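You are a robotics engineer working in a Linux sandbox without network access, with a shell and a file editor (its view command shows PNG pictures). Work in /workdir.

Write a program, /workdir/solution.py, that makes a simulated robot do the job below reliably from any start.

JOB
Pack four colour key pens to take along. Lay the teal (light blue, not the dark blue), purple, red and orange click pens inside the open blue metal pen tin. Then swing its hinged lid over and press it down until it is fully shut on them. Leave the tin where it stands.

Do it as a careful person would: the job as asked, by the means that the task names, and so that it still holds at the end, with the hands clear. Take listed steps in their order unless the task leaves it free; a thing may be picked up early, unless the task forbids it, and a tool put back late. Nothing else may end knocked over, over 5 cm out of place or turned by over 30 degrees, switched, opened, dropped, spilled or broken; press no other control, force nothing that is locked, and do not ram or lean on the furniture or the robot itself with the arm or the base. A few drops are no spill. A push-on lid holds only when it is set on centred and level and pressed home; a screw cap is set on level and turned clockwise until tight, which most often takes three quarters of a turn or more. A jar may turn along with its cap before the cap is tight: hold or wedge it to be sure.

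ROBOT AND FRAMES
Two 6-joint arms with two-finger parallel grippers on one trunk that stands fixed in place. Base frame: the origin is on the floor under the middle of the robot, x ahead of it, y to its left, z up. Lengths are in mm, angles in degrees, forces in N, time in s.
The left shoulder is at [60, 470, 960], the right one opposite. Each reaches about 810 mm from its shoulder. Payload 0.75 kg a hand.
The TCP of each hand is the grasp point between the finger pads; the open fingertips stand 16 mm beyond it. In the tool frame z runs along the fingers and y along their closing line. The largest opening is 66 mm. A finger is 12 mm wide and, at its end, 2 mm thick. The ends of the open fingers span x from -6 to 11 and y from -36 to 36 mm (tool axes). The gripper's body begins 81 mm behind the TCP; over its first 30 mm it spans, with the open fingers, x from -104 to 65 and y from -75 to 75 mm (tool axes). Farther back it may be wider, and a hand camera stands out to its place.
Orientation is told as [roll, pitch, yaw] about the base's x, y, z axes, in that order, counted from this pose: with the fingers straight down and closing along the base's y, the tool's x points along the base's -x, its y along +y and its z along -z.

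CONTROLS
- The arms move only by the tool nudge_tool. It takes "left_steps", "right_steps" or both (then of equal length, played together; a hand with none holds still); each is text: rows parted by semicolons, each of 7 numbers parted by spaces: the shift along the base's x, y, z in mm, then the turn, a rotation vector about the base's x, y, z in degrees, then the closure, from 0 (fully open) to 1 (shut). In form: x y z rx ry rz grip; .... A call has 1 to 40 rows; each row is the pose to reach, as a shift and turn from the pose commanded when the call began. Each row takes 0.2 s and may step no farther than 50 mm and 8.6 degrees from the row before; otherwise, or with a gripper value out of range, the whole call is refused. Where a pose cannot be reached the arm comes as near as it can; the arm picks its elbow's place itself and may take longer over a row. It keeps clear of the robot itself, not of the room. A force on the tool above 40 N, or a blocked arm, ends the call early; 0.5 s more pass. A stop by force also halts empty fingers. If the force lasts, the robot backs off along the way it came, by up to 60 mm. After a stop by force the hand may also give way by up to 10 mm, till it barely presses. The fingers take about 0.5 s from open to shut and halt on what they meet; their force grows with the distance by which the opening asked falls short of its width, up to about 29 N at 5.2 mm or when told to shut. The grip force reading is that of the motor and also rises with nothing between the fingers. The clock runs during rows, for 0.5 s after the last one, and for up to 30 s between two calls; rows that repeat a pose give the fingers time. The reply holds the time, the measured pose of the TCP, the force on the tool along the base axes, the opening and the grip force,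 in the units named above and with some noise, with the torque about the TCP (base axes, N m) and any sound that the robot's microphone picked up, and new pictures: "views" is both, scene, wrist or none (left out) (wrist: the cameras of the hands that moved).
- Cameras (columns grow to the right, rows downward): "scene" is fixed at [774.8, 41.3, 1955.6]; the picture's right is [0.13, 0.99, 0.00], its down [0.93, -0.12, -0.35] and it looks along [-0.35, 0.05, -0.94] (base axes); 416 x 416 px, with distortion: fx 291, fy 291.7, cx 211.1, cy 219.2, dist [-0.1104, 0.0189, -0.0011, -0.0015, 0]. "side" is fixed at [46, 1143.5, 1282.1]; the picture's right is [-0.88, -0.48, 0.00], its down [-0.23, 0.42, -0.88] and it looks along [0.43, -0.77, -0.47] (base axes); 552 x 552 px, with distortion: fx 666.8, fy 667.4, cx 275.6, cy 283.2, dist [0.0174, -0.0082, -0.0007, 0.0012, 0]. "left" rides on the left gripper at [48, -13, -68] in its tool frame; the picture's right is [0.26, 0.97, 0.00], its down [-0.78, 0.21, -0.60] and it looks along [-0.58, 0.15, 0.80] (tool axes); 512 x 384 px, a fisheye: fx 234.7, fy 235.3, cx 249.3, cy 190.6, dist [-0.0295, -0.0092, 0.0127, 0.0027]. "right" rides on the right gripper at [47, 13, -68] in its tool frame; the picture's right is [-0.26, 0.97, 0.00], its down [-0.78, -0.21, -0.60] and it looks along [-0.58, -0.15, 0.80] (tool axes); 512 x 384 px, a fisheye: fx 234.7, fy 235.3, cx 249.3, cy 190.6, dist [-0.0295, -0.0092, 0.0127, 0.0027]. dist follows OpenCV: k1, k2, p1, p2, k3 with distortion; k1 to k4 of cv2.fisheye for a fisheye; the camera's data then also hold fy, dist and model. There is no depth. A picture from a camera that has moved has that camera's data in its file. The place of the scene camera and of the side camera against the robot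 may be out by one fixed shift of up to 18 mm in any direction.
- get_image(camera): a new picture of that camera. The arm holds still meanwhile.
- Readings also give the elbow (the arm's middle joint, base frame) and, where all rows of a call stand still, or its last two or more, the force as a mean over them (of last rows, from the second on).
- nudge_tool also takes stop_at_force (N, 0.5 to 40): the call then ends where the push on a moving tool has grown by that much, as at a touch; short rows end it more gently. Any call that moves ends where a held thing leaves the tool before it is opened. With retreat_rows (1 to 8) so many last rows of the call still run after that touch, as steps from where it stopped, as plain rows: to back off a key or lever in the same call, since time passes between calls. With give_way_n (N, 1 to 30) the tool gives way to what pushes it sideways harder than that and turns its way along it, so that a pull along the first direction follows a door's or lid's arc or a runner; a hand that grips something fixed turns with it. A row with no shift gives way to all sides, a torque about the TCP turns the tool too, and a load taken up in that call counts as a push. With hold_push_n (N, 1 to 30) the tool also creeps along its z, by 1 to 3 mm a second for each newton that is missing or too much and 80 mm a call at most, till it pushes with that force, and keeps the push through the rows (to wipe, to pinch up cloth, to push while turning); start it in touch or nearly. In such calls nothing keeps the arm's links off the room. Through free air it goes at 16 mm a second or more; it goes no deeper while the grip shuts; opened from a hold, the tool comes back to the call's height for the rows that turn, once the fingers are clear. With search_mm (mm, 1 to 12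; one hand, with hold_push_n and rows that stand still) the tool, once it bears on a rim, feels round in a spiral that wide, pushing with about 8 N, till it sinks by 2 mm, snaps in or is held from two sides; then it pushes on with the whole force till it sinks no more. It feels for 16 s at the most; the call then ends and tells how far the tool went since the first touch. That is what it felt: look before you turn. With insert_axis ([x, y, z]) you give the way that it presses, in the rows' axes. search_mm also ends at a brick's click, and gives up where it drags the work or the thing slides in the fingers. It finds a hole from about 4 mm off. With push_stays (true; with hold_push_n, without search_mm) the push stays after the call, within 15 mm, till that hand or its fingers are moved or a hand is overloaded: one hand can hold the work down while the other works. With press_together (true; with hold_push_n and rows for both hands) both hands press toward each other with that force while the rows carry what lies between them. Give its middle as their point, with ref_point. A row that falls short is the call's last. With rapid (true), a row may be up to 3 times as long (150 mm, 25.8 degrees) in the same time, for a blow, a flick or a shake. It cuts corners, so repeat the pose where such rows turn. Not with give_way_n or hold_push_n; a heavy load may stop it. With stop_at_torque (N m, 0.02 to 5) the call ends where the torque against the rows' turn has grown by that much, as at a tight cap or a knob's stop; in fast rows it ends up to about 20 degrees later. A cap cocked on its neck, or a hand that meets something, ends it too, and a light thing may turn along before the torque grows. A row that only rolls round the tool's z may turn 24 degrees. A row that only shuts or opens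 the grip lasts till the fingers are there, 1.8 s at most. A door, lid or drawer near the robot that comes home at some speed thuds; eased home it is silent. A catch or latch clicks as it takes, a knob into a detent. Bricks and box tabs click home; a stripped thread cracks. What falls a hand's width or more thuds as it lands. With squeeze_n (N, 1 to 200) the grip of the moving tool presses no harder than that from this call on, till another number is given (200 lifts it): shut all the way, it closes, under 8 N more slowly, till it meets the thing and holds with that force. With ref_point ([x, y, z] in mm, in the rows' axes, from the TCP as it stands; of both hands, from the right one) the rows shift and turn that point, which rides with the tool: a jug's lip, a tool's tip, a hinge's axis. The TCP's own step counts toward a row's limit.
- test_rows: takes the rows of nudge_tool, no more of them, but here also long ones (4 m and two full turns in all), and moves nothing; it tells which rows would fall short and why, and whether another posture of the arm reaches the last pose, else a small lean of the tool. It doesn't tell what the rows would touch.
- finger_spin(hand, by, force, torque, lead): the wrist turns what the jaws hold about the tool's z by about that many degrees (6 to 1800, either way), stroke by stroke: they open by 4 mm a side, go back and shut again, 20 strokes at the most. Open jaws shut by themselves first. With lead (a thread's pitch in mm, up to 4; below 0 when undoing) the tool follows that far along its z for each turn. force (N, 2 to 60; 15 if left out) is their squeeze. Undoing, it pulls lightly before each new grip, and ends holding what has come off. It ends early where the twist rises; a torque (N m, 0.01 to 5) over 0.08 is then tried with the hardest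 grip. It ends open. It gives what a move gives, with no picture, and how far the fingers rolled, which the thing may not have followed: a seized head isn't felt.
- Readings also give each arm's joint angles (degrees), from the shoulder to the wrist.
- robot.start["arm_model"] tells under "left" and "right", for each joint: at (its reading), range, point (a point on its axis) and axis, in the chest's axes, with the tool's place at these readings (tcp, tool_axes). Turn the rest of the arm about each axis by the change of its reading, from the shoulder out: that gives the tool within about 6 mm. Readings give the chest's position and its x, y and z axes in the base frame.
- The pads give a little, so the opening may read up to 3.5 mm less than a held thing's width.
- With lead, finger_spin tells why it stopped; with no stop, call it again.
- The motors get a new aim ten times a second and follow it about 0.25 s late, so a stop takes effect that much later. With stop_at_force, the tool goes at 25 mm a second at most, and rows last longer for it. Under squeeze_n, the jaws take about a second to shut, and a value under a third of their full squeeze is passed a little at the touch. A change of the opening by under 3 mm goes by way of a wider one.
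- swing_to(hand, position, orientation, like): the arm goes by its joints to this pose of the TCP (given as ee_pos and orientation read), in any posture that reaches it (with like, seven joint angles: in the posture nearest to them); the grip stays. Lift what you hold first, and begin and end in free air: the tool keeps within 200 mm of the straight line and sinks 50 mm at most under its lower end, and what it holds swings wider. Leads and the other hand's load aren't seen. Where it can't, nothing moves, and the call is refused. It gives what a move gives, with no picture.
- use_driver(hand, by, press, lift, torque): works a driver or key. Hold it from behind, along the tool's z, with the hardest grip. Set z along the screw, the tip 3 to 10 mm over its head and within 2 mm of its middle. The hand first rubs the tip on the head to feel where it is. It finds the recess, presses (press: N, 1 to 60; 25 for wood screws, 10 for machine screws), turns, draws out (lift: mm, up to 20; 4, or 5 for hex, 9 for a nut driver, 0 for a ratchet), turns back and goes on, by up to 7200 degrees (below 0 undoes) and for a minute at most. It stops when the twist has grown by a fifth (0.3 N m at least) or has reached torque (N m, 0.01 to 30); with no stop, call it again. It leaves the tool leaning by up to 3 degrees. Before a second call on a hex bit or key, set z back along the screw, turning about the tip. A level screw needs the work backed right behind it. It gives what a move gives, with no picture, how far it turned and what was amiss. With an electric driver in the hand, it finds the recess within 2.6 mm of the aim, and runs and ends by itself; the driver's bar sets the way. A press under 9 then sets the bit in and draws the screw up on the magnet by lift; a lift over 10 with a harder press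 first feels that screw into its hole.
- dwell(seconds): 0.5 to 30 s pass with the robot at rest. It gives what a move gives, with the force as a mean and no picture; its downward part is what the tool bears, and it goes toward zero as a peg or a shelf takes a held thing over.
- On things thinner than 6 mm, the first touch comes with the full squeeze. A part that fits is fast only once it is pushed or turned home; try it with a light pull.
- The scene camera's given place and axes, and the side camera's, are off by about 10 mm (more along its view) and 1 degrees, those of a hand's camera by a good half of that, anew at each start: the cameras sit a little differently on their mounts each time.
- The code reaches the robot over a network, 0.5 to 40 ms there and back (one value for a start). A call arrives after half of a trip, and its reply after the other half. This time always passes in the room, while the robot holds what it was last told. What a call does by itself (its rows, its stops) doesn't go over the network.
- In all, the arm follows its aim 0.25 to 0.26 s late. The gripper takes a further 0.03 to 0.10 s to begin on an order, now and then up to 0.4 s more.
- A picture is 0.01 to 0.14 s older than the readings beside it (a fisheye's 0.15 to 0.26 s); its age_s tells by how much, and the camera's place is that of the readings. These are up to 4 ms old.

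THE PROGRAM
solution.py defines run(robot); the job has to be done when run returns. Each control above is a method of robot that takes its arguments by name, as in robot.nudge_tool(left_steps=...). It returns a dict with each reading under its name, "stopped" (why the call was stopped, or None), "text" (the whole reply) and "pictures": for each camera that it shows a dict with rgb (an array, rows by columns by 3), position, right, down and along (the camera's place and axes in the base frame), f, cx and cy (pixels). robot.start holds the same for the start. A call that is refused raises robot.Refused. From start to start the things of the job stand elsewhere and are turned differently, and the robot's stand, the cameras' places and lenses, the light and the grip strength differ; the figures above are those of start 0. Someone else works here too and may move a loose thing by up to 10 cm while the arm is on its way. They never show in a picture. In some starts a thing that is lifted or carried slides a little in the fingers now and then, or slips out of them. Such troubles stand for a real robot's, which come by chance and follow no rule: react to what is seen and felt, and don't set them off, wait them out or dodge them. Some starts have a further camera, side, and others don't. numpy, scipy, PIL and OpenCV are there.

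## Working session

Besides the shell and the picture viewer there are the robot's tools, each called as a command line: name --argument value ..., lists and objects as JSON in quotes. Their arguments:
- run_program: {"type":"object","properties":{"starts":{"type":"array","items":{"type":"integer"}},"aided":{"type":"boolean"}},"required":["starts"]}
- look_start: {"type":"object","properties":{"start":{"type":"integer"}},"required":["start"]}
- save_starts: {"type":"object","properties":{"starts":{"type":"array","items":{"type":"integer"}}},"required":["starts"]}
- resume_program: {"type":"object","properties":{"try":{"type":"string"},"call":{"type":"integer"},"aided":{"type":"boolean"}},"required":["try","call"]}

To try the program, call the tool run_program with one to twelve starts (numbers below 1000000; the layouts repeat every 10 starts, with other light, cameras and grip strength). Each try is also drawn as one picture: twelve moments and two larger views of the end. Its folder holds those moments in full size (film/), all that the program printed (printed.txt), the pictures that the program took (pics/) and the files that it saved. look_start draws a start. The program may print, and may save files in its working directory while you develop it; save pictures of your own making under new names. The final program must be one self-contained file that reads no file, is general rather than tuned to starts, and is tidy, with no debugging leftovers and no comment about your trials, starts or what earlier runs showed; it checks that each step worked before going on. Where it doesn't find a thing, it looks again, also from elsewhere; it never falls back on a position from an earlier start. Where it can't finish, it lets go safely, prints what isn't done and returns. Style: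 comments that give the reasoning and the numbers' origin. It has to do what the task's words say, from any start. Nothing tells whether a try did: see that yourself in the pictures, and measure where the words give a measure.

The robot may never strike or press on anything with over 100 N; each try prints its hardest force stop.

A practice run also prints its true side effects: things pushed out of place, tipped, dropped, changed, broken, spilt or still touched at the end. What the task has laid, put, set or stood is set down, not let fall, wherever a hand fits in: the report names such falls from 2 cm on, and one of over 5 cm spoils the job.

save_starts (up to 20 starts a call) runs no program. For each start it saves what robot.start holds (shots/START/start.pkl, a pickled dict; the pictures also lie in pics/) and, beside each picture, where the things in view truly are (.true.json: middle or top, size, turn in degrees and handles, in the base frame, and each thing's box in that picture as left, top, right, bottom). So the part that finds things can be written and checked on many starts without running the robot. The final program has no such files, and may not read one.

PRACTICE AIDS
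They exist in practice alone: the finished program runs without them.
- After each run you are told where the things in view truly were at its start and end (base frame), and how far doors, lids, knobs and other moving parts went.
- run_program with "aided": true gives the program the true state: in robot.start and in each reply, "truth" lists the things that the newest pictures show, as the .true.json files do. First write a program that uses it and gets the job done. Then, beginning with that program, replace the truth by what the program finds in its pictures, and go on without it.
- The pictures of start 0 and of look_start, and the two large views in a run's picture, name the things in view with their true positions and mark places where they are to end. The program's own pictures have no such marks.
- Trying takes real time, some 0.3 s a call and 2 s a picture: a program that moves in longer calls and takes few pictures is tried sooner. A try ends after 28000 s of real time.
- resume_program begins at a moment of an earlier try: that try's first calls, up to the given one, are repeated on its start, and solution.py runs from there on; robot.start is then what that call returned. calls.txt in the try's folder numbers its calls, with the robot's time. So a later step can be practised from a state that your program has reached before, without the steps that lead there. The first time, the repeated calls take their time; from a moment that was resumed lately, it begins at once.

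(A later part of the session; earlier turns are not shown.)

```bash
cd /workdir && ls && wc -l src/*.py devtail.py && cat src/10_geometry.py src/20_calibration.py
```

```text
an2.py
ba0.py
build.sh
cal004.pkl
collect.py
collect2.py
dev.py
devtail.py
exp1.py
gauge004.pkl
kin0.py
lib0.py
mont.py
pics
runs
shots
solution.py
src
start0
summ.py
t1.py
t10.py
t11.py
t12.py
t2.py
t3.py
t4.py
t5.py
t6.py
t7.py
t8.py
t9.py
v
  144 src/10_geometry.py
  225 src/20_calibration.py
  297 src/30_things.py
  160 src/40_arm.py
  132 src/50_plans.py
  272 src/60_job.py
   35 devtail.py
 1265 total
import cv2
import numpy as np
from scipy import ndimage
from scipy.spatial.transform import Rotation

# ---------------------------------------------------------------- geometry

UP = np.array([0.0, 0.0, 1.0])
TOOL_DOWN = np.diag([-1.0, 1.0, -1.0])      # tool axes at orientation [0, 0, 0]
TIP = np.array([0.0, 0.0, 16.0])            # the fingertips, from the TCP in tool axes
FULL_OPENING = 66.0
DESK = 760.0                                # desk top; the calibration refers all heights to it


def turn(rotvec):
    return Rotation.from_rotvec(rotvec, degrees=True).as_matrix()


def rotvec(matrix):
    return Rotation.from_matrix(matrix).as_rotvec(degrees=True)


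def heading(yaw):
    """Level unit vector at this yaw."""
    return np.array([np.cos(np.radians(yaw)), np.sin(np.radians(yaw)), 0.0])


def yaw_of(vector):
    return float(np.degrees(np.arctan2(vector[1], vector[0])))


def wrap(angle, period=360.0):
    return (angle + period / 2) % period - period / 2


class Pose:
    """A place p and axes R (columns)."""

    def __init__(self, p, R):
        self.p, self.R = np.array(p, float), np.array(R, float)

    def __matmul__(self, other):
        return Pose(self.p + self.R @ other.p, self.R @ other.R)

    def inverse(self):
        return Pose(-self.R.T @ self.p, self.R.T)

    def shifted(self, by):
        return Pose(self.p + by, self.R)

    def outward(self, points):
        return np.asarray(points, float) @ self.R.T + self.p

    def inward(self, points):
        return (np.asarray(points, float) - self.p) @ self.R


class Lens:
    """Maps between directions in a camera's axes (right, down, along) and pixels."""

    def __init__(self, picture):
        self.f = np.array([picture["f"], picture.get("fy", picture["f"])], float)
        self.c = np.array([picture["cx"], picture["cy"]], float)
        self.k = np.array(picture.get("dist", np.zeros(5)), float)
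        self.fisheye = picture.get("model") == "fisheye"

    def _spread(self, angle):
        a2, k = angle * angle, self.k
        return 1 + a2 * (k[0] + a2 * (k[1] + a2 * (k[2] + a2 * k[3])))

    def pixels(self, points):
        x, y, z = points[..., 0], points[..., 1], points[..., 2]
        if self.fisheye:
            r = np.hypot(x, y) + 1e-9
            angle = np.arctan2(r, z)
            gain = angle * self._spread(angle) / r
            return np.stack([x * gain, y * gain], -1) * self.f + self.c
        # The polynomial folds back far outside the picture, so the radius is capped there.
        z = np.maximum(z, np.hypot(x, y) / 1.6 + 1e-9)
        x, y = x / z, y / z
        r2 = x * x + y * y
        k1, k2, p1, p2, k3 = self.k
        gain = 1 + r2 * (k1 + r2 * (k2 + r2 * k3))
        return np.stack([x * gain + 2 * p1 * x * y + p2 * (r2 + 2 * x * x),
                         y * gain + 2 * p2 * x * y + p1 * (r2 + 2 * y * y)], -1) * self.f + self.c

    def rays(self, pixels):
        d = (np.asarray(pixels, float) - self.c) / self.f
        if self.fisheye:
            r = np.linalg.norm(d, axis=-1) + 1e-12
            angle = r
            for _ in range(10):
                angle = r / self._spread(angle)
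            return np.concatenate([d * (np.sin(angle) / r)[..., None], np.cos(angle)[..., None]], -1)
        d = cv2.undistortPoints(d.reshape(-1, 1, 2), np.eye(3), self.k).reshape(d.shape)
        d = np.concatenate([d, np.ones(d.shape[:-1] + (1,))], -1)
        return d / np.linalg.norm(d, axis=-1, keepdims=True)


def camera_pose(picture):
    """The camera's pose as given, with its rounded axes made orthogonal again."""
    u, _, vt = np.linalg.svd(np.array([picture["right"], picture["down"], picture["along"]], float).T)
    return Pose(picture["position"], u @ vt)


class Chain:
    """The arm's six joints as robot.start describes them. Poses are those of the fingertips."""

    def __init__(self, start, hand):
        model = start["arm_model"][hand]
        self.used = [i for i, axis in enumerate(model["axis"]) if np.linalg.norm(axis) > 0.5]
        chest = Pose(start["chest position"], np.array(start["chest axes"]).T)
        self.at = np.array(model["at"])[self.used]
        self.limits = np.array(model["range"])[self.used]
        axes = np.array(model["axis"])[self.used] @ chest.R.T
        self.axes = axes / np.linalg.norm(axes, axis=1, keepdims=True)
        self.points = chest.outward(np.array(model["point"])[self.used])
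        tool = Rotation.from_matrix(np.array(model["tool_axes"]).T).as_matrix()
        self.tips = chest @ Pose(model["tcp"], tool) @ Pose(TIP, np.eye(3))
        self.shoulder = self.points[1]

    def forward(self, q):
        """The fingertips' pose, and each joint's axis and a point on it."""
        R, t = np.eye(3), np.zeros(3)
        axes, points = [], []
        for axis, point, step in zip(self.axes, self.points, turn(self.axes * (q - self.at)[:, None])):
            axes.append(R @ axis)
            points.append(R @ point + t)
            R = R @ step
            t = points[-1] - R @ point
        return Pose(t, R) @ self.tips, np.array(axes), np.array(points)

    def solve(self, pose, q):
        """Joint angles for a pose, by damped Newton steps from q; None if it is out of reach."""
        q = np.array(q, float)
        for _ in range(40):
            now, axes, points = self.forward(q)
            miss = np.r_[pose.p - now.p, 4 * rotvec(pose.R @ now.R.T)]
            if np.abs(miss).max() < 0.02:
                return q
            J = np.r_[np.radians(np.cross(axes, now.p - points)).T, 4 * axes.T]
            step = np.linalg.solve(J.T @ J + 0.002 * np.eye(6), J.T @ miss)
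            q += step / max(1.0, np.abs(step).max() / 25)
        return None


# ---------------------------------------------------------------- pictures

class View:
    """A picture with the pose that it was taken from. For a hand camera, q holds the joints."""

    def __init__(self, picture, q=None, opening=None):
        self.rgb = np.asarray(picture["rgb"], np.float32)
        self.lens = Lens(picture)
        self.pose = camera_pose(picture)
        self.q, self.opening = q, opening
        height, width = self.rgb.shape[:2]
        self.usable = np.ones((height, width), np.float32)
        if self.lens.fisheye:
            # The fisheye's picture is a disc of about 1.1 f in radius, with a dark border.
            v, u = np.mgrid[:height, :width]
            self.usable *= np.hypot(u - width / 2, v - height / 2) < 1.05 * self.lens.f[0]

    def pixels(self, points):
        return self.lens.pixels(self.pose.inward(points))

    def on_plane(self, pixels, z):
        rays = self.lens.rays(pixels) @ self.pose.R.T
        return self.pose.p + rays * ((z - self.pose.p[2]) / np.minimum(rays[..., 2], -1e-3))[..., None]

    def sample(self, layer, points):
        """A per-pixel layer read out where a 2-D array of points appears; 0 outside the picture."""
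        uv = self.pixels(points).astype(np.float32)
        return cv2.remap(layer, uv[..., 0], uv[..., 1], cv2.INTER_LINEAR)

    def covered(self, points):
        """A mask of the pixels within the outline of these points."""
        mask = np.zeros_like(self.usable)
        cv2.fillConvexPoly(mask, cv2.convexHull(np.round(self.pixels(points)).astype(np.int32)), 1.0)
        return mask

    def pixel_size(self, points):
        """How many mm of a level surface one pixel covers there, in its longer direction."""
        distance = np.linalg.norm(points - self.pose.p, axis=-1)
        drop = np.maximum(self.pose.p[2] - points[..., 2], 1.0)
        return distance * (distance / drop if self.lens.fisheye else 1.0) / self.lens.f[0]


def grid(origin, first, second, a, b):
    """The points origin + a[i] * first + b[j] * second."""
    return origin + np.multiply.outer(a, first)[:, None] + np.multiply.outer(b, second)[None]


def masked_blur(values, mask, sigma):
    return cv2.GaussianBlur(values * mask, (0, 0), sigma) / (cv2.GaussianBlur(mask, (0, 0), sigma) + 1e-4)


def is_wood(rgb):
    """The desk is a strong orange-brown; the floor is a much paler brown and fails the blue test."""
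    r, g, b = np.moveaxis(cv2.GaussianBlur(rgb, (0, 0), 1.0), -1, 0)
    return (r > 35) & (b < 0.52 * r) & (g < 0.85 * r) & (g > 0.27 * r)


# ---------------------------------------------------------------- calibration

FINGER_CORNER = np.array([8.0, 34.0, 0.0])  # open fingertip's corner on the camera's side, from the tips' middle


def finger_corners(views, mount):
    """Pixels of both open fingertips' corners, or None. The fingers are the part that is
    colourless in every picture, while the desk moves behind them."""
    colour = np.percentile([v.rgb.max(-1) - v.rgb.min(-1) for v in views], 70, axis=0).astype(np.float32)
    lens, found = views[0].lens, []
    for side in (1, -1):
        corner = FINGER_CORNER * [1, side, 1]
        expected, ahead = lens.pixels(mount.inward([corner, corner + [1.0, -0.6 * side, 0.6]]))
        ahead = (ahead - expected) / np.linalg.norm(ahead - expected)
        # The mount is off by about 6 mm, or 15 px at the fingertips: search three times as far.
        steps = np.arange(-45, 45, 0.25)
        uv = grid(expected, ahead, np.array([-ahead[1], ahead[0]]), steps, steps).astype(np.float32)
        patch = cv2.remap(colour, uv[..., 0], uv[..., 1], cv2.INTER_CUBIC)
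        dark, bright = np.percentile(patch, [2, 80])
        labels, count = ndimage.label(patch < dark + 0.45 * (bright - dark))
        if count == 0 or bright < dark + 20:
            return None
        rows, columns = np.nonzero(labels == 1 + np.argmax(np.bincount(labels.ravel())[1:]))
        if rows.max() >= len(steps) - 2:
            return None
        front = rows >= rows.max() - 1
        found.append(uv[rows[front], columns[front]].mean(0))
    return np.array(found)


def grain_map(view, points):
    """The desk's fine grain as seen from above, and where it is to be trusted."""
    wood = cv2.erode((is_wood(view.rgb) * view.usable).astype(np.float32), np.ones((5, 5)))
    mask = ((view.sample(wood, points) > 0.99) & (view.pixel_size(points) < 3.2)).astype(np.float32)
    shade = view.sample(np.log(0.5 * view.rgb[..., 0] + view.rgb[..., 1] + 10), points)
    return (masked_blur(shade, mask, 1.0) - masked_blur(shade, mask, 5.0)) * mask, mask


def match_grain(first, second, reach, half=15):
    """Cells (i, j) of the first grain map and where the same patch of grain lies in the second."""
    box = (2 * half + 1, 2 * half + 1)
    filled_1, filled_2 = cv2.boxFilter(first[1], -1, box), cv2.boxFilter(second[1], -1, box)
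    margin = half + reach
    candidates = (filled_1 > 0.9) & (filled_2 > 0.6)
    pairs = []
    for i, j in margin + 14 * np.argwhere(candidates[margin:-margin:14, margin:-margin:14]):
        score = cv2.matchTemplate(second[0][i - margin:i + margin + 1, j - margin:j + margin + 1],
                                  first[0][i - half:i + half + 1, j - half:j + half + 1], cv2.TM_CCORR_NORMED)
        score *= filled_2[i - reach:i + reach + 1, j - reach:j + reach + 1] > 0.8
        a, b = np.unravel_index(np.argmax(score), score.shape)
        w = score[max(a - 1, 0):a + 2, max(b - 1, 0):b + 2].astype(float)
        if w.shape != (3, 3) or w[1, 1] < 0.55 or w.min() <= 0:
            continue
        # A paraboloid through the peak gives the fraction of a cell.
        mixed = (w[2, 2] + w[0, 0] - w[0, 2] - w[2, 0]) / 4
        bend = np.array([[w[2, 1] + w[0, 1] - 2 * w[1, 1], mixed], [mixed, w[1, 2] + w[1, 0] - 2 * w[1, 1]]])
        if np.linalg.det(bend) > 1e-6:
            part = -np.linalg.solve(bend, [(w[2, 1] - w[0, 1]) / 2, (w[1, 2] - w[1, 0]) / 2])
            if np.abs(part).max() < 1:
                pairs.append([i, j, i + a - reach + part[0], j + b - reach + part[1]])
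    if len(pairs) < 8:
        return np.zeros((0, 4))
    # Two views of one plane differ by a homography; false matches and raised things do not fit it.
    pairs = np.array(pairs)
    _, fits = cv2.findHomography(pairs[:, :2], pairs[:, 2:], cv2.RANSAC, 1.5)
    return pairs[fits.ravel() > 0] if fits is not None and fits.sum() >= 8 else np.zeros((0, 4))


class Calibration:
    """Where the fingertips and the hand camera truly are, given the motors' readings.

    The readings are off by some degrees, mostly through a fixed offset of each joint. These
    offsets, the sag under gravity, the height above the desk and the camera's mount are fitted
    so that the desk's grain lies in one place in all pictures and the fingertips appear where
    they are seen. The first joint's offset only turns the whole picture of the world, so it is left out.
    """

    # Expected size of each unknown: 5 joint offsets (deg), 3 sags (deg per m of lever), height (mm),
    # the mount's shift (mm) and turn (deg), and the fingertips' shift on the hand (mm).
    SPREAD = np.array([2, 2, 4, 4, 4, 1, 1, 1, 20, 6, 6, 6, 1, 1, 1, 0.7, 0.7, 0.3])

    def __init__(self, chain, given_mount):
        self.chain, self.given_mount = chain, given_mount
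        self.x = np.zeros(len(self.SPREAD))

    def mount(self, x=None):
        x = self.x if x is None else x
        return Pose(self.given_mount.p + x[9:12], turn(x[12:15]) @ self.given_mount.R)

    def tips(self, q, x=None):
        x = self.x if x is None else x
        read, axes, points = self.chain.forward(q)
        offset = np.r_[0, x[:5]]
        # Shoulder, elbow and wrist sag in step with the hand's lever about their axes.
        levers = np.sum(np.cross(read.p - 100 * read.R[:, 2] - points, -UP) * axes, axis=1) / 1000
        offset[[1, 2, 4]] += x[5:8] * levers[[1, 2, 4]]
        true = self.chain.forward(q + offset)[0]
        return true.shifted(x[8] * UP + true.R @ x[15:18])

    def camera(self, q, x=None):
        return self.tips(q, x) @ self.mount(x)

    def joints_for(self, pose, q):
        """The motor angles that put the true fingertips at this pose, or None."""
        for _ in range(3):
            q = self.chain.solve(pose @ self.tips(q).inverse() @ self.chain.forward(q)[0], q)
            if q is None:
                break
        return q

    def fit(self, views, corners):
        """Fit to pictures of the desk; returns how many grain matches agree with the result."""
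        cell, agreeing = 1.5, 0
        for view in views:
            view.pose = self.camera(view.q)
        middle = np.mean([v.pose.p for v in views], axis=0)
        steps = cell * np.arange(-330, 330)
        points = grid(np.r_[middle[:2], DESK], np.eye(3)[0], np.eye(3)[1], steps, steps)
        # 6 degrees of error shift the desk by up to 60 mm between two pictures; later rounds search less far.
        for reach in (40, 10, 4):
            maps = [grain_map(view, points) for view in views]
            matches = []
            for i in range(1, len(views)):
                shared = [np.sum(maps[i][1] * maps[j][1]) for j in range(i)]
                for j in np.argsort(shared)[::-1][:3 if reach > 10 else 5]:
                    pairs = match_grain(maps[i], maps[j], reach)
                    if len(pairs):
                        places = [points[0, 0] + cell * np.c_[cells, np.zeros(len(cells))]
                                  for cells in (pairs[:, :2], pairs[:, 2:])]
                        matches.append((i, j, views[i].pose.inward(places[0]), views[j].pose.inward(places[1])))
            if not matches:
                return 0
            agreeing = self._adjust(views, matches, corners)
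            for view in views:
                view.pose = self.camera(view.q)
        return agreeing

    def _adjust(self, views, matches, corners):
        """Gauss-Newton with weights that shut out matches which stay far off."""
        lens = views[0].lens

        def misses(x):
            cameras = [self.camera(view.q, x) for view in views]
            grain = []
            for i, j, *rays in matches:
                hits, distances = [], []
                for camera, ray in zip((cameras[i], cameras[j]), rays):
                    ray = ray @ camera.R.T
                    ray *= ((DESK - camera.p[2]) / ray[:, 2])[:, None]
                    hits.append((camera.p + ray)[:, :2])
                    distances.append(np.linalg.norm(ray, axis=1))
                grain.append((hits[0] - hits[1]) * (lens.f[0] / np.hypot(*distances))[:, None])   # in pixels
            fingers = np.zeros(4)
            if corners is not None:
                seen = lens.pixels(self.mount(x).inward([FINGER_CORNER, FINGER_CORNER * [1, -1, 1]]))
                fingers = 5 * (seen - corners).ravel()
            return np.r_[np.concatenate(grain).ravel(), fingers, x / self.SPREAD]

        count = 2 * sum(len(m[2]) for m in matches)
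        for tolerance in (20, 10, 5, 2.5, 1.2, 0.8, 0.8):
            miss = misses(self.x)
            J = np.stack([misses(self.x + 0.001 * e) - miss for e in np.eye(len(self.x))], 1) / 0.001
            weight = np.ones(len(miss))
            weight[:count] = 1 / (1 + (miss[:count] / tolerance) ** 2)
            self.x = self.x - np.linalg.solve(J.T @ (J * weight[:, None]), J.T @ (weight * miss))
        return int(np.sum(np.hypot(*misses(self.x)[:count].reshape(-1, 2).T) < 1.0))
```

```bash
cd /workdir && cat src/30_things.py
```

```text
# ---------------------------------------------------------------- the hand's shape

# Measured from pictures of the hand. Each row: height above the fingertips, the finger's x range,
# and its inner and outer face counted from half the opening. The fingers are wedges.
FINGER = np.array([[0, -3, 8, 0, 1.5], [45, -21, 19, 4, 24], [62, -27, 29, 6, 28], [94, -27, 29, 6, 28]], float)
# Boxes (x, y, height ranges): the rail that the fingers run on, the housing ahead, the hand camera, the wrist.
BODY = [((-24, 24), (-77, 77), (94, 124)), ((-110, -40), (-24, 24), (112, 160)),
        ((24, 68), (-28, 28), (82, 116)), ((-36, 36), (-36, 36), (116, 220))]


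def box_points(ranges, spacing=11.0):
    """Points on the surface of a box."""
    axes = [np.linspace(low, high, int(np.ceil((high - low) / spacing)) + 1) for low, high in ranges]
    points = np.stack(np.meshgrid(*axes, indexing="ij"), -1).reshape(-1, 3)
    return points[np.isin(np.arange(len(points)), np.nonzero((points[:, :, None] == ranges).any((1, 2))))]


BODY_POINTS = np.concatenate([box_points(np.array(box, float)) for box in BODY]) * [1, 1, -1]


def finger_points(opening, side):
    """Points on one finger, in the axes of the fingertips' pose."""
    heights = np.r_[0:45:2.5, 45:95:7]
    x0, x1, inner, outer = (np.interp(heights, FINGER[:, 0], FINGER[:, k]) for k in range(1, 5))
    return np.concatenate([np.c_[x0 + part * (x1 - x0), side * (opening / 2 + face), -heights]
                           for part in np.linspace(0, 1, 5) for face in (inner, outer)])


def hand_points(opening):
    return np.concatenate([finger_points(opening, 1), finger_points(opening, -1), BODY_POINTS])


def hide_fingers(view, mount):
    for side in (1, -1):
        view.usable *= 1 - view.covered(view.pose.outward(mount.inward(finger_points(view.opening, side))))
    view.usable = cv2.erode(view.usable, np.ones((3, 3)))


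def box_distance(points, low, high):
    """The least distance from the points to an upright box; 0 inside it."""
    return float(np.linalg.norm(np.maximum(np.maximum(low - points, points - high), 0), axis=-1).min())


def climb(score, x, steps):
    """Raise a score by trying each number up and down, in ever finer steps."""
    x = np.array(x, float)
    best = score(x)
    for step in steps:
        for _ in range(40):
            before = best
            for move in np.r_[np.diag(step), -np.diag(step)]:
                value = score(x + move) if move.any() else best
                if value > best:
                    best, x = value, x + move
            if best == before:
                break
    return x, best


# ---------------------------------------------------------------- the tin

# The tin's axes: origin on the desk under its middle, x along it, y toward the hinge.
# Its sizes are fitted to its outline in pictures; the walls are about 2 mm thick.
TIN_HALF = np.array([95.0, 37.5, 24.5])     # half length, half width, height
TIN_CORNER = 8.0
INSIDE_HALF = np.array([92.5, 35.0])
FLOOR = 4.0
HINGE = np.array([0.0, 39.0, 25.0])
LID_LOW, LID_HIGH = np.array([-96.0, -77.0, -8.0]), np.array([96.0, -4.0, 1.0])   # the shut lid, from the hinge
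LID_OPEN = 115.0


class Tin:
    def __init__(self, x, y, yaw, lid=LID_OPEN, agreement=0.0):
        self.numbers = np.array([x, y, yaw, lid], float)
        self.yaw, self.lid, self.agreement = yaw, lid, agreement
        self.frame = Pose([x, y, DESK], turn(yaw * UP))
        self.lid_frame = self.frame @ Pose(HINGE, turn([-lid, 0, 0]))

    def solids(self):
        """Corner points of the body and of the lid."""
        corners = np.array([(TIN_HALF[:2] - TIN_CORNER) * np.sign(heading(a)[:2]) + TIN_CORNER * heading(a)[:2]
                            for a in np.arange(7.5, 360, 25.0)])
        body = np.concatenate([np.c_[corners, np.full(len(corners), z)] for z in (0, TIN_HALF[2])])
        lid = np.stack(np.meshgrid(*zip(LID_LOW, LID_HIGH)), -1).reshape(-1, 3)
        return self.frame.outward(body), self.lid_frame.outward(lid)

    def lid_distance(self, points):
        return box_distance(self.lid_frame.inward(points), LID_LOW, LID_HIGH)

    def distance(self, points):
        return min(self.lid_distance(points), box_distance(self.frame.inward(points), TIN_HALF * [-1, -1, 0], TIN_HALF))

    def wall_distance(self, points):
        """How far points in or over the tin stay from its two long walls."""
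        _, y, z = self.frame.inward(points).T
        return float(np.hypot(np.maximum(INSIDE_HALF[1] - abs(y), 0), np.maximum(z - TIN_HALF[2], 0)).min())

    def mouth(self):
        return self.frame.outward(box_points(np.array([[-1, 1], [-1, 1], [1, 1]]) * np.r_[INSIDE_HALF, TIN_HALF[2]][:, None]))

    def with_lid(self, lid):
        return Tin(*self.numbers[:3], lid, self.agreement)

    def holds(self, point):
        return bool(np.all(abs(self.frame.inward(point)[:2]) < TIN_HALF[:2]))


def tin_evidence(view):
    """+1 where a pixel is blue, -1 where it is brown, 0 where it is grey or hidden. Halfway between
    the tin's blue and the desk's brown, blue is a little under red, so the zero lies there."""
    r, _, b = np.moveaxis(view.rgb, -1, 0)
    blue = np.clip(1.2 + (b - r) / (b + r + 10) / 0.12, -1, 1)
    return (blue * np.clip((view.rgb.max(-1) - view.rgb.min(-1) - 8) / 10, 0, 1) * view.usable).astype(np.float32)


def blue_patches(view, least=5000.0):
    """Middles of the blue patches that are large enough for the tin (mm^2), largest first."""
    r, g, b = np.moveaxis(cv2.GaussianBlur(view.rgb, (0, 0), 1.0), -1, 0)
    blue = (b > 1.18 * r) & (b > r + 10) & (g > r + 0.3 * (b - r)) & (view.usable > 0)
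    labels, count = ndimage.label(ndimage.binary_closing(blue, iterations=2))
    patches = []
    for label in 1 + np.nonzero(np.bincount(labels.ravel(), minlength=count + 1)[1:] > 60)[0]:
        rows, columns = np.nonzero(labels == label)
        points = view.on_plane(np.c_[columns, rows], DESK + 35)
        hull = cv2.convexHull(points[:, :2].astype(np.float32))
        if least < cv2.contourArea(hull) < 90000 and min(cv2.minAreaRect(hull)[1]) > 40:
            patches.append((len(rows), points.mean(0)))
    return [middle for _, middle in sorted(patches, key=lambda patch: -patch[0])]


class Outline:
    """Scores a guess of the tin by the blue that its outline holds in some views."""

    def __init__(self, views, around, cell):
        steps = np.arange(-260, 260, cell)
        self.points = grid(np.r_[around[:2], DESK + TIN_HALF[2]], np.eye(3)[0], np.eye(3)[1], steps, steps)
        self.cell, self.eyes = cell, [view.pose.p for view in views]
        # Cells count by the pixels that they are made of, up to one pixel per mm.
        self.maps = [view.sample(tin_evidence(view), self.points)
                     * np.minimum(1, view.pixel_size(self.points) ** -2.0).astype(np.float32) for view in views]

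    def masks(self, tin):
        solids = tin.solids()
        for eye in self.eyes:
            mask = np.zeros(self.points.shape[:2], np.uint8)
            for solid in solids:
                drop = np.maximum(eye[2] - solid[:, 2], 10.0)
                cast = eye + (solid - eye) * ((eye[2] - self.points[0, 0, 2]) / drop)[:, None]
                cells = (cast - self.points[0, 0])[:, 1::-1] / self.cell
                cv2.fillConvexPoly(mask, cv2.convexHull(np.round(16 * cells).astype(np.int32)), 1, cv2.LINE_8, 4)
            yield mask

    def score(self, numbers):
        return sum(cv2.mean(m, mask)[0] * cv2.countNonZero(mask) for m, mask in zip(self.maps, self.masks(Tin(*numbers))))

    def agreement(self, numbers):
        """The share of blue within the outline, against brown within it and blue just outside it."""
        good = bad = 0.0
        size = 2 * int(12 / self.cell) + 1
        for m, mask in zip(self.maps, self.masks(Tin(*numbers))):
            inside, around = m[mask > 0], m[cv2.dilate(mask, np.ones((size, size))) > mask]
            good += inside[inside > 0].sum()
            bad += around[around > 0].sum() - inside[inside < 0].sum()
        return good / (good + bad + 300 / self.cell ** 2)


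def refine_tin(views, tin, free_lid=False):
    """The tin near a guess that is right to some millimetres."""
    outline = Outline(views, tin.frame.p, 0.7)
    step = np.array([1, 1, 0.7, 1.5 * free_lid])
    numbers, _ = climb(outline.score, tin.numbers, [2 * step, 0.6 * step, 0.25 * step])
    return Tin(*numbers, outline.agreement(numbers))


def find_tin(views, around, lids=(LID_OPEN,)):
    """The tin within some centimetres of a place, at any turn."""
    outline = Outline(views, around, 4.0)
    step = np.array([1, 1, 0.6, 0])
    guesses = [climb(outline.score, [around[0], around[1], yaw, lid], [16 * step, 6 * step, 2 * step])
               for yaw in range(0, 360, 30) for lid in lids]
    return refine_tin(views, Tin(*max(guesses, key=lambda guess: guess[1])[0]), free_lid=len(lids) > 1)


# ---------------------------------------------------------------- the pens

COLOURS = ("teal", "purple", "red", "orange")
PEN_RADIUS = 5.0
# Along a pen, from its middle toward its point (measured in pictures): the coloured barrel, the
# part of it under the silver clip, the dark grey grip, and both ends.
BARREL, CLIP, GRIP, PEN_HALF = (-63, 32), (-63, -19), (32, 62), 72.5


class Pen:
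    def __init__(self, middle, yaw, quality=1.0, pixel=1.0):
        self.middle, self.yaw, self.along = np.array(middle, float), yaw, heading(yaw)
        self.quality, self.pixel = quality, pixel

    def points(self):
        return self.middle + np.outer(np.linspace(-PEN_HALF, PEN_HALF, 19), self.along)


def pen_layers(view, colour, within=None):
    """Per pixel: the barrel's colour, the grip's grey, the clip's silver, and whether it is in view.
    A mask may confine the colour to a part of the picture that shows no desk."""
    hue, saturation, value = np.moveaxis(cv2.cvtColor(view.rgb / 255, cv2.COLOR_RGB2HSV), -1, 0)
    # Measured hues: teal 201-210, the tin 208 but far paler, the dark blue pen 230-237,
    # purple 250-256, red 357-5, the desk 18-26, orange 21-28.
    if colour == "teal":
        barrel = (abs(hue - 201) < 16) & (saturation > 0.62)
    elif colour == "purple":
        barrel = (abs(hue - 264) < 20) & (saturation > 0.42)
    elif colour == "red":
        barrel = (abs(wrap(hue - 353)) < 14) & (saturation > 0.5)
    elif within is not None:
        barrel = (abs(hue - 23) < 11) & (saturation > 0.55)
    else:
        # Orange has the desk's hue, but is at least 1.8 times as bright as the wood around it.
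        wood = (is_wood(view.rgb) * view.usable).astype(np.float32)
        usual = np.median(value[wood > 0]) if wood.any() else 0.4
        plain = wood * (value < 1.6 * usual)
        around = (cv2.GaussianBlur(value * plain, (0, 0), 12) + 0.1 * usual) / (cv2.GaussianBlur(plain, (0, 0), 12) + 0.1)
        barrel = (abs(hue - 23) < 11) & (saturation > 0.62) & (value > 1.42 * around)
    barrel &= (value > 0.15) & (True if within is None else within > 0)
    grey = (saturation < 0.4) & (value < 0.5)
    silver = (saturation < 0.45) & (value > 0.35)
    return np.dstack([barrel, grey, silver, np.ones_like(grey)]).astype(np.float32) * view.usable[..., None]


def slide_pen(view, layers, origin, along, across, shifts):
    """Fit the pen's pattern along a line: the best shift of its middle from the origin, and the
    share of the pattern that is seen there (what is hidden counts neither for nor against)."""
    steps = np.arange(-190.0, 191.0)
    strip = view.sample(layers, grid(origin, along, across, steps, np.arange(-14.0, 15.0)))
    barrel, grey, silver, seen = np.moveaxis(strip[:, 11:18].mean(1), -1, 0)
    barrel = np.minimum(1, 2 * np.maximum(barrel, strip[:, 9:20, 0].mean(1)))
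    # Colour on both sides means a broad thing such as the tin, not a pen.
    broad = np.minimum(strip[:, :5, 0].mean(1), strip[:, -5:, 0].mean(1))
    zones = [((CLIP[1], BARREL[1]), 2 * np.minimum(1, barrel + 0.4 * silver) - seen - 3 * broad),
             (CLIP, 2 * np.minimum(1, barrel + 0.8 * silver) - seen - 3 * broad),
             (GRIP, 2 * np.minimum(1, 1.3 * grey) - seen - barrel),
             ((BARREL[0] - 22, BARREL[0] - 2), -2 * barrel), ((GRIP[1], GRIP[1] + 20), -2 * barrel)]
    total = np.zeros(len(shifts))
    for (low, high), evidence in zones:
        summed = np.r_[0, np.cumsum(evidence)]
        total += summed[shifts + high + 190] - summed[shifts + low + 190]
    best = np.nonzero(total > total.max() - 0.5)[0]
    return float(np.mean(shifts[best])), float(total.max() / (GRIP[1] - BARREL[0]))


def find_pens(view, colour, z, within=None):
    """All that looks like a pen of this colour with its axis at height z, the best first."""
    layers = pen_layers(view, colour, within)
    labels, count = ndimage.label(cv2.dilate(layers[..., 0], np.ones((3, 3))) > 0)
    rows, columns = np.nonzero(layers[..., 0])
    if len(rows) == 0:
        return []
    points, labels = view.on_plane(np.c_[columns, rows], z), labels[rows, columns]
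    sizes = view.pixel_size(points)
    pens = []
    for label in np.nonzero(np.bincount(labels[sizes < 4.5], minlength=count + 1) >= 12)[0]:
        chosen = (labels == label) & (sizes < 4.5)
        for _ in range(3):
            # Highlights and the clip break the barrel up: gather what lies on the same line.
            middle = np.average(points[chosen], axis=0, weights=sizes[chosen] ** 2)
            along = np.linalg.svd((points[chosen] - middle) * sizes[chosen, None], full_matrices=False)[2][0]
            across = np.cross(UP, along)
            chosen = (abs((points - middle) @ across) < 7) & (abs((points - middle) @ along) < 75)
            if chosen.sum() < 12:
                break
        else:
            fits = [(*slide_pen(view, layers, middle, sign * along, across, np.arange(-60, 61)), sign) for sign in (1, -1)]
            shift, quality, sign = max(fits, key=lambda fit: fit[1])
            if quality > 0.4:
                pen = Pen(middle + shift * sign * along, yaw_of(sign * along), quality, float(np.median(sizes[chosen])))
                pens.append(centre_pen(view, layers, pen))
    return sorted(pens, key=lambda pen: -pen.quality)


def centre_pen(view, layers, pen):
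    """Lay the axis through the bare barrel and the grip; the clip stands proud and would skew it."""
    across, offsets = np.cross(UP, pen.along), np.arange(-9.0, 9.1, 0.5)
    sides = []
    for layer, (low, high) in ((0, (CLIP[1] + 2, BARREL[1] - 2)), (1, (GRIP[0] + 2, GRIP[1] - 4))):
        strip = view.sample(layers, grid(pen.middle, pen.along, across, np.arange(low, high, 1.0), offsets))
        profile = strip[..., layer].mean(0)
        # A grip that is partly hidden or lies against more grey has no clear middle.
        if strip[..., 3].mean() < 0.95 or not 4 < 0.5 * profile.sum() < 13:
            break
        sides.append(((low + high) / 2, profile @ offsets / profile.sum()))
    if not sides:
        return pen
    slope = (sides[1][1] - sides[0][1]) / (sides[1][0] - sides[0][0]) if len(sides) == 2 else 0.0
    # The barrel's own line is as good a guess of the turn as this short baseline, so they share it.
    return Pen(pen.middle + sides[0][1] * across, pen.yaw + np.degrees(slope) / 2, pen.quality, pen.pixel)
```

```bash
cd /workdir && cat src/40_arm.py src/50_plans.py
```

```text
# ---------------------------------------------------------------- the arm

TCP = Pose(-TIP, np.eye(3))                 # the TCP, from the fingertips
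WRIST = 216.0                               # from the fingertips back to the wrist's centre
# With the wrist this far from the shoulder the elbow is nearly straight, and the joints' friction
# alone reads as about 30 N. Stretched further it reads up to 38 N, close to the 40 N stop.
REACH, STRETCH = 572.0, 20.0
SLACK = 2.5                                 # the shoulder's friction holds it until its command has turned back so far
TRAVEL = DESK + 140                         # the open lid is 102 mm high, and the arm may run 26 mm low


class Trouble(Exception):
    """A step did not go as planned; the text says what was seen or felt."""


def tool_axes(yaw, lean=0.0, roll=0.0):
    """The tool over a level line at this yaw, closing across it, with the camera looking along it.
    Lean tips the wrist forward along the line; roll tips it to the line's right."""
    return turn(yaw * UP) @ turn([roll, 0, 0]) @ turn([0, lean, 0]) @ TOOL_DOWN


class Arm:
    """One arm, steered in true poses of the fingertips."""

    def __init__(self, robot, hand):
        self.robot, self.hand, self.chain = robot, hand, Chain(robot.start, hand)
        self._note(robot.start)
        self.command, self.closure, self.holding = self.read, 0.0, False
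        self.lag = np.zeros(6)              # shift and turn that the soft joints lose on the way down
        self.slack = 0.0                    # what is added to the shoulder's command on the way up
        self.clicked = False
        self.calibration = Calibration(self.chain, self.read.inverse() @ camera_pose(robot.start["pictures"][hand]))

    def _note(self, reply):
        axes = Rotation.from_euler("xyz", reply[self.hand + "_orientation"], degrees=True).as_matrix() @ TOOL_DOWN
        self.read = Pose(reply[self.hand + "_ee_pos"], axes) @ TCP.inverse()
        self.q = self._solve(self.read, np.array(reply[self.hand + "_joint angles"])[self.chain.used])
        self.opening = reply[self.hand + "_gripper_width"]

    def _solve(self, read, q):
        """The joint readings are rounded too coarsely for a camera, so they are fitted to the pose."""
        solved = self.chain.solve(read, q)
        return q if solved is None else solved

    @property
    def pose(self):
        return self.calibration.tips(self.q)

    def overreach(self, pose):
        return np.linalg.norm(pose.p - WRIST * pose.R[:, 2] - self.chain.shoulder) - REACH

    def within_reach(self, pose):
        """The pose with the wrist tipped toward the shoulder as far as is needed."""
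        axis = np.cross(heading(yaw_of(pose.p - self.chain.shoulder)), UP)
        for _ in range(4):
            pose = Pose(pose.p, turn(np.degrees(max(self.overreach(pose), 0) / WRIST) * axis) @ pose.R)
        return pose

    def joints(self, pose, margin=0.0):
        """Motor angles for a pose with the elbow up; None if a joint comes within the margin of its limit."""
        q, shoulder = self.chain.at.copy(), self.chain.shoulder
        now, axes, _ = self.chain.forward(q)
        q[0] += axes[0] @ UP * wrap(yaw_of(pose.p - shoulder) - yaw_of(now.p - shoulder))
        now, axes, _ = self.chain.forward(q)
        q[5] += axes[5] @ rotvec(pose.R @ now.R.T)
        q = self.calibration.joints_for(pose, q)
        if q is None:
            return None
        q[5] = wrap(q[5])
        low, high = self.chain.limits.T
        return q if np.all((q > low + margin) & (q < high - margin)) else None

    def can_reach(self, *poses):
        return all(self.overreach(pose) < STRETCH and self.joints(pose, margin=4.0) is not None for pose in poses)

    def _play(self, poses, rest):
        """One call through these read poses; returns whether it ran to its end."""
        origin = self.command @ TCP
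        rows = [np.r_[(pose @ TCP).p - origin.p, rotvec(pose.R @ origin.R.T), self.closure]
                for pose in poses + poses[-1:] * rest]
        steps = ";".join(" ".join(f"{number:.3f}" for number in row) for row in rows)
        reply = self.robot.nudge_tool(**{self.hand + "_steps": steps}, views="none")
        self._note(reply)
        self.clicked |= "click" in reply["text"]
        self.command, self.slack = (self.read, 0.0) if reply["stopped"] else (poses[-1], self.slack)
        # The pads give by up to 3.5 mm on a 10 mm pen; with much less between them they are empty.
        if self.holding and self.opening < 4.0:
            self.holding = False
            raise Trouble("the pen left the fingers")
        return not reply["stopped"]

    def _raised(self, pose, angle):
        """The pose, turned upward about the shoulder."""
        shoulder = self.chain.shoulder
        R = turn(angle * np.cross(heading(yaw_of(pose.p - WRIST * pose.R[:, 2] - shoulder)), UP))
        return Pose(shoulder - R @ shoulder, R) @ pose

    def move(self, pose, step=28.0, rest=1):
        """Go straight to a pose, by so many mm a row. The tool turns as the joints would take it,
        which keeps the last joint off its limit."""
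        goal = self.joints(pose)
        if goal is None:
            raise Trouble("a pose was out of reach")
        end = self.chain.forward(goal)[0].p + self.lag[:3]
        stalls = 0
        while stalls < 3:
            start, q = self._raised(self.command, -self.slack), self.q
            skew = rotvec(start.R @ self.chain.forward(q)[0].R.T)

            def at(t):
                axes = self.chain.forward(q + t * (goal - q))[0].R
                return Pose(start.p + t * (end - start.p), turn(skew + t * (self.lag[3:] - skew)) @ axes)

            probes = [at(t) for t in np.linspace(0, 1, 9)]
            angle = 8 * max(np.linalg.norm(rotvec(b.R @ a.R.T)) for a, b in zip(probes, probes[1:]))
            count = int(max(np.linalg.norm(end - start.p) / step, angle / 7.0)) + 1
            # Without a first row that takes up the shoulder's slack, a lift would begin 10 mm sideways.
            slack = self.slack if abs(goal[1] - q[1]) < 0.3 else SLACK * (goal[1] < q[1])
            poses = [self._raised(at(k / count), slack) for k in range(int(slack == self.slack), count + 1)]
            self.slack = slack
            # 20 rows turn by 140 degrees at most, so that their rotation vectors stay unambiguous.
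            if all(self._play(poses[k:k + 20], rest * (k + 20 >= len(poses))) for k in range(0, len(poses), 20)):
                return
            # Friction alone can set the force stop off, so go on for as long as the arm gains ground.
            stalls += np.abs(goal - self.q).max() > np.abs(goal - q).max() - 1.0
        raise Trouble("force stops kept the arm from going on")

    def rise(self, height=TRAVEL):
        pose = self.pose
        if pose.p[2] < height - 10:
            self.move(self.within_reach(pose.shifted((height - pose.p[2]) * UP)), step=20)

    def miss(self, pose):
        now = self.pose
        return np.r_[pose.p - now.p, rotvec(pose.R @ now.R.T)]

    def lower(self, pose, direction, heights):
        """Come down on a pose in stages, learning the lag from each. While the arm keeps going
        down its friction stays the same, so the next stage ends within about 1 mm."""
        for stage, height in enumerate(heights):
            aim = pose.shifted(height * direction)
            self.move(aim, step=np.clip(np.linalg.norm(aim.p - self.pose.p) / 4, 4, 20), rest=2)
            miss = self.miss(aim)
            if stage > 0 and miss[2] < -6:
                raise Trouble("the fingers met something on the way down")
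            self.lag += miss

    def grip(self, opening):
        self.closure, self.holding = 1 - opening / FULL_OPENING, False
        self._play([self.command], rest=2)

    def look(self):
        """A picture from the hand camera, once the arm is at rest: it is up to 0.26 s old."""
        self._note(self.robot.dwell(seconds=0.5))
        picture = self.robot.get_image(camera=self.hand)["pictures"][self.hand]
        read = camera_pose(picture) @ self.calibration.given_mount.inverse()
        view = View(picture, self._solve(read, self.q), self.opening)
        view.pose = self.calibration.camera(view.q)
        return view


# ---------------------------------------------------------------- plans

PAD = np.array([2.5, 0.0, 0.0])             # middle of the fingertips' edge, which spans x from -3 to 8
APPROACH_OPENING = 30.0                     # 10 mm of play on each side; the camera still sees the whole pen
RELEASE_OPENING = 14.0
NEAR = 25.0                                 # height of the last look before a grasp
LAYING_LEAN = 21                            # with more lean the rail finds no way past the open lid


def pinch_depth(R):
    """How far a pen's axis lies behind the fingertips when they pinch it and reach what it lies on."""
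    return (PEN_RADIUS - 5.5 * abs(R[2, 0]) - 6.5 * abs(R[2, 1])) / -R[2, 2]


def shortfall(have, want):
    return max(0.0, 1 - have / want) ** 2


class Grasp:
    """A way to pick a pen up: where along it, the tool's heading, lean and roll, and the slant of
    the way up, which leads out from under the open lid."""

    def __init__(self, station, flip, lean, roll, slant=0.0):
        self.station, self.flip, self.lean, self.roll, self.slant = station, flip, lean, roll, slant

    def pose(self, pen):
        R = tool_axes(pen.yaw + self.flip, self.lean, self.roll)
        return Pose(pen.middle + self.station * pen.along + pinch_depth(R) * R[:, 2] - R @ PAD, R)

    def direction(self, pen):
        """The way up from the pen, in the plane between the fingers."""
        return -tool_axes(pen.yaw + self.flip, 0, self.roll)[:, 2]

    def way(self, arm, pen, tin):
        """The poses at the pen, just over it and at travel height."""
        at = self.pose(pen)
        near = at.shifted(NEAR * self.direction(pen))
        return at, near, arm.within_reach(near.shifted((TRAVEL - near.p[2]) * (UP + self.slant * tin.frame.R[:, 1])))


def clearance(way, pen, tin):
    """How far the hand stays from the tin on a grasp's way, and the lifted pen from the lid.
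    A pen may lie close to the lid to begin with, so its distance counts double."""
    hand, held = hand_points(APPROACH_OPENING), way[0].inward(pen.points())
    room = np.inf
    for low, high, part in [(0, 1, 0.0)] + [(1, 2, part) for part in np.linspace(0, 0.7, 6)]:
        hand_there, pen_there = ((1 - part) * way[low].outward(p) + part * way[high].outward(p) for p in (hand, held))
        room = min(room, tin.distance(hand_there), 2 * tin.lid_distance(pen_there))
    return room


def cluttered(view, pen, station):
    """The share of the two places where the fingers land that is seen to be other than bare desk."""
    spots = grid(pen.middle + station * pen.along - 3 * UP, pen.along, np.cross(UP, pen.along),
                 np.arange(-10.0, 11, 2), np.r_[-22:-10:2.0, 12:24:2.0])
    return float(view.sample((~is_wood(view.rgb) * view.usable).astype(np.float32), spots).mean())


def plan_grasp(arm, pen, tin, view=None):
    """The most upright grasp near the pen's middle that is within reach and keeps clear of the tin."""
    stations = {station: ((station - 3) / 35) ** 2 + 0.7 * (station < CLIP[1] + 8) for station in range(-47, 46, 10)}
    if view is not None:
        stations = {station: cost + 10 * cluttered(view, pen, station) for station, cost in stations.items()}
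    # With the camera on the shoulder's side, the last joint is near the middle of its range.
    outward = yaw_of(pen.middle - arm.chain.shoulder)
    flips = {flip: 0.2 * (wrap(pen.yaw + flip - outward) / 180) ** 2 for flip in (0, 180)}
    options = [(stations[station] + flips[flip] + (lean / 22) ** 2 + 2 * (abs(lean) > LAYING_LEAN) + (roll / 13) ** 2,
                station, flip, lean, roll)
               for station in stations for flip in flips for lean in range(-28, 29, 7) for roll in range(-24, 25, 4)]
    hand, best, least = hand_points(APPROACH_OPENING), None, np.inf
    for cost, *numbers in sorted(options):
        if cost >= least:
            break
        at = Grasp(*numbers).pose(pen)
        stretch = max(arm.overreach(at), 0) / STRETCH
        if stretch > 1 or cost + 4 * stretch + 30 * shortfall(tin.distance(at.outward(hand)), 16) >= least:
            continue
        for slant in (0.0, 0.3, 0.6):
            grasp = Grasp(*numbers, slant)
            way = grasp.way(arm, pen, tin)
            total = cost + 4 * stretch + slant + 30 * shortfall(clearance(way, pen, tin), 16)
            if total < least and arm.can_reach(way[0], way[2]):
                best, least = grasp, total
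    return best, least


class Hold:
    """A pen in the fingers: its middle in the tool's axes, and the tool's lean that keeps it level."""

    def __init__(self, middle, lean):
        self.middle, self.lean = middle, lean

    def outline(self):
        """Points around the pen in the tool's axes, with room for its clip and a small slide."""
        return self.middle + box_points(np.array([[-90.0, 90], [-8, 8], [-6, 6]])) @ tool_axes(0, self.lean)

    def pose(self, tin, flip, lane, roll):
        """The pen on the tin's floor, along it and so far toward the hinge; roll tips the wrist away from the lid."""
        R = tool_axes(tin.yaw + flip, self.lean, -roll if flip else roll)
        return Pose(tin.frame.outward([0, lane, FLOOR + PEN_RADIUS]) - R @ self.middle, R)


def plan_lanes(arm, hold, tin):
    """The tool's heading over the tin, and the roll for each lane that the hand fits into.
    The wedge-shaped fingers must pass the rim, and the 154 mm wide rail the open lid."""
    hand, plans = hand_points(RELEASE_OPENING), []
    for flip in (0, 180):
        rolls = [roll for roll in range(0, 25, 3) if arm.can_reach(hold.pose(tin, flip, 0, roll))]
        lanes = {}
        for lane in range(-20, 21):
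            rooms = []
            for roll in rolls:
                points = hold.pose(tin, flip, lane, roll).outward(hand)
                rooms.append((min(tin.wall_distance(points), tin.lid_distance(points) / 2, 5) - roll / 30, roll))
            if rooms and max(rooms)[0] > 1.5:
                lanes[lane] = max(rooms)[1]
        twist = abs(wrap(tin.yaw + flip - yaw_of(tin.frame.p - arm.chain.shoulder)))
        plans.append((len(lanes) - twist / 45, flip, lanes))
    _, flip, lanes = max(plans)
    if not lanes:
        raise Trouble("the hand does not fit into the tin")
    return flip, lanes


def widest_opening(pose, tin):
    """How far the fingers can open in the tin before they meet its rim."""
    opening = RELEASE_OPENING
    while tin.wall_distance(pose.outward(hand_points(opening + 2))) > 2.0:
        opening += 2
    return opening
```

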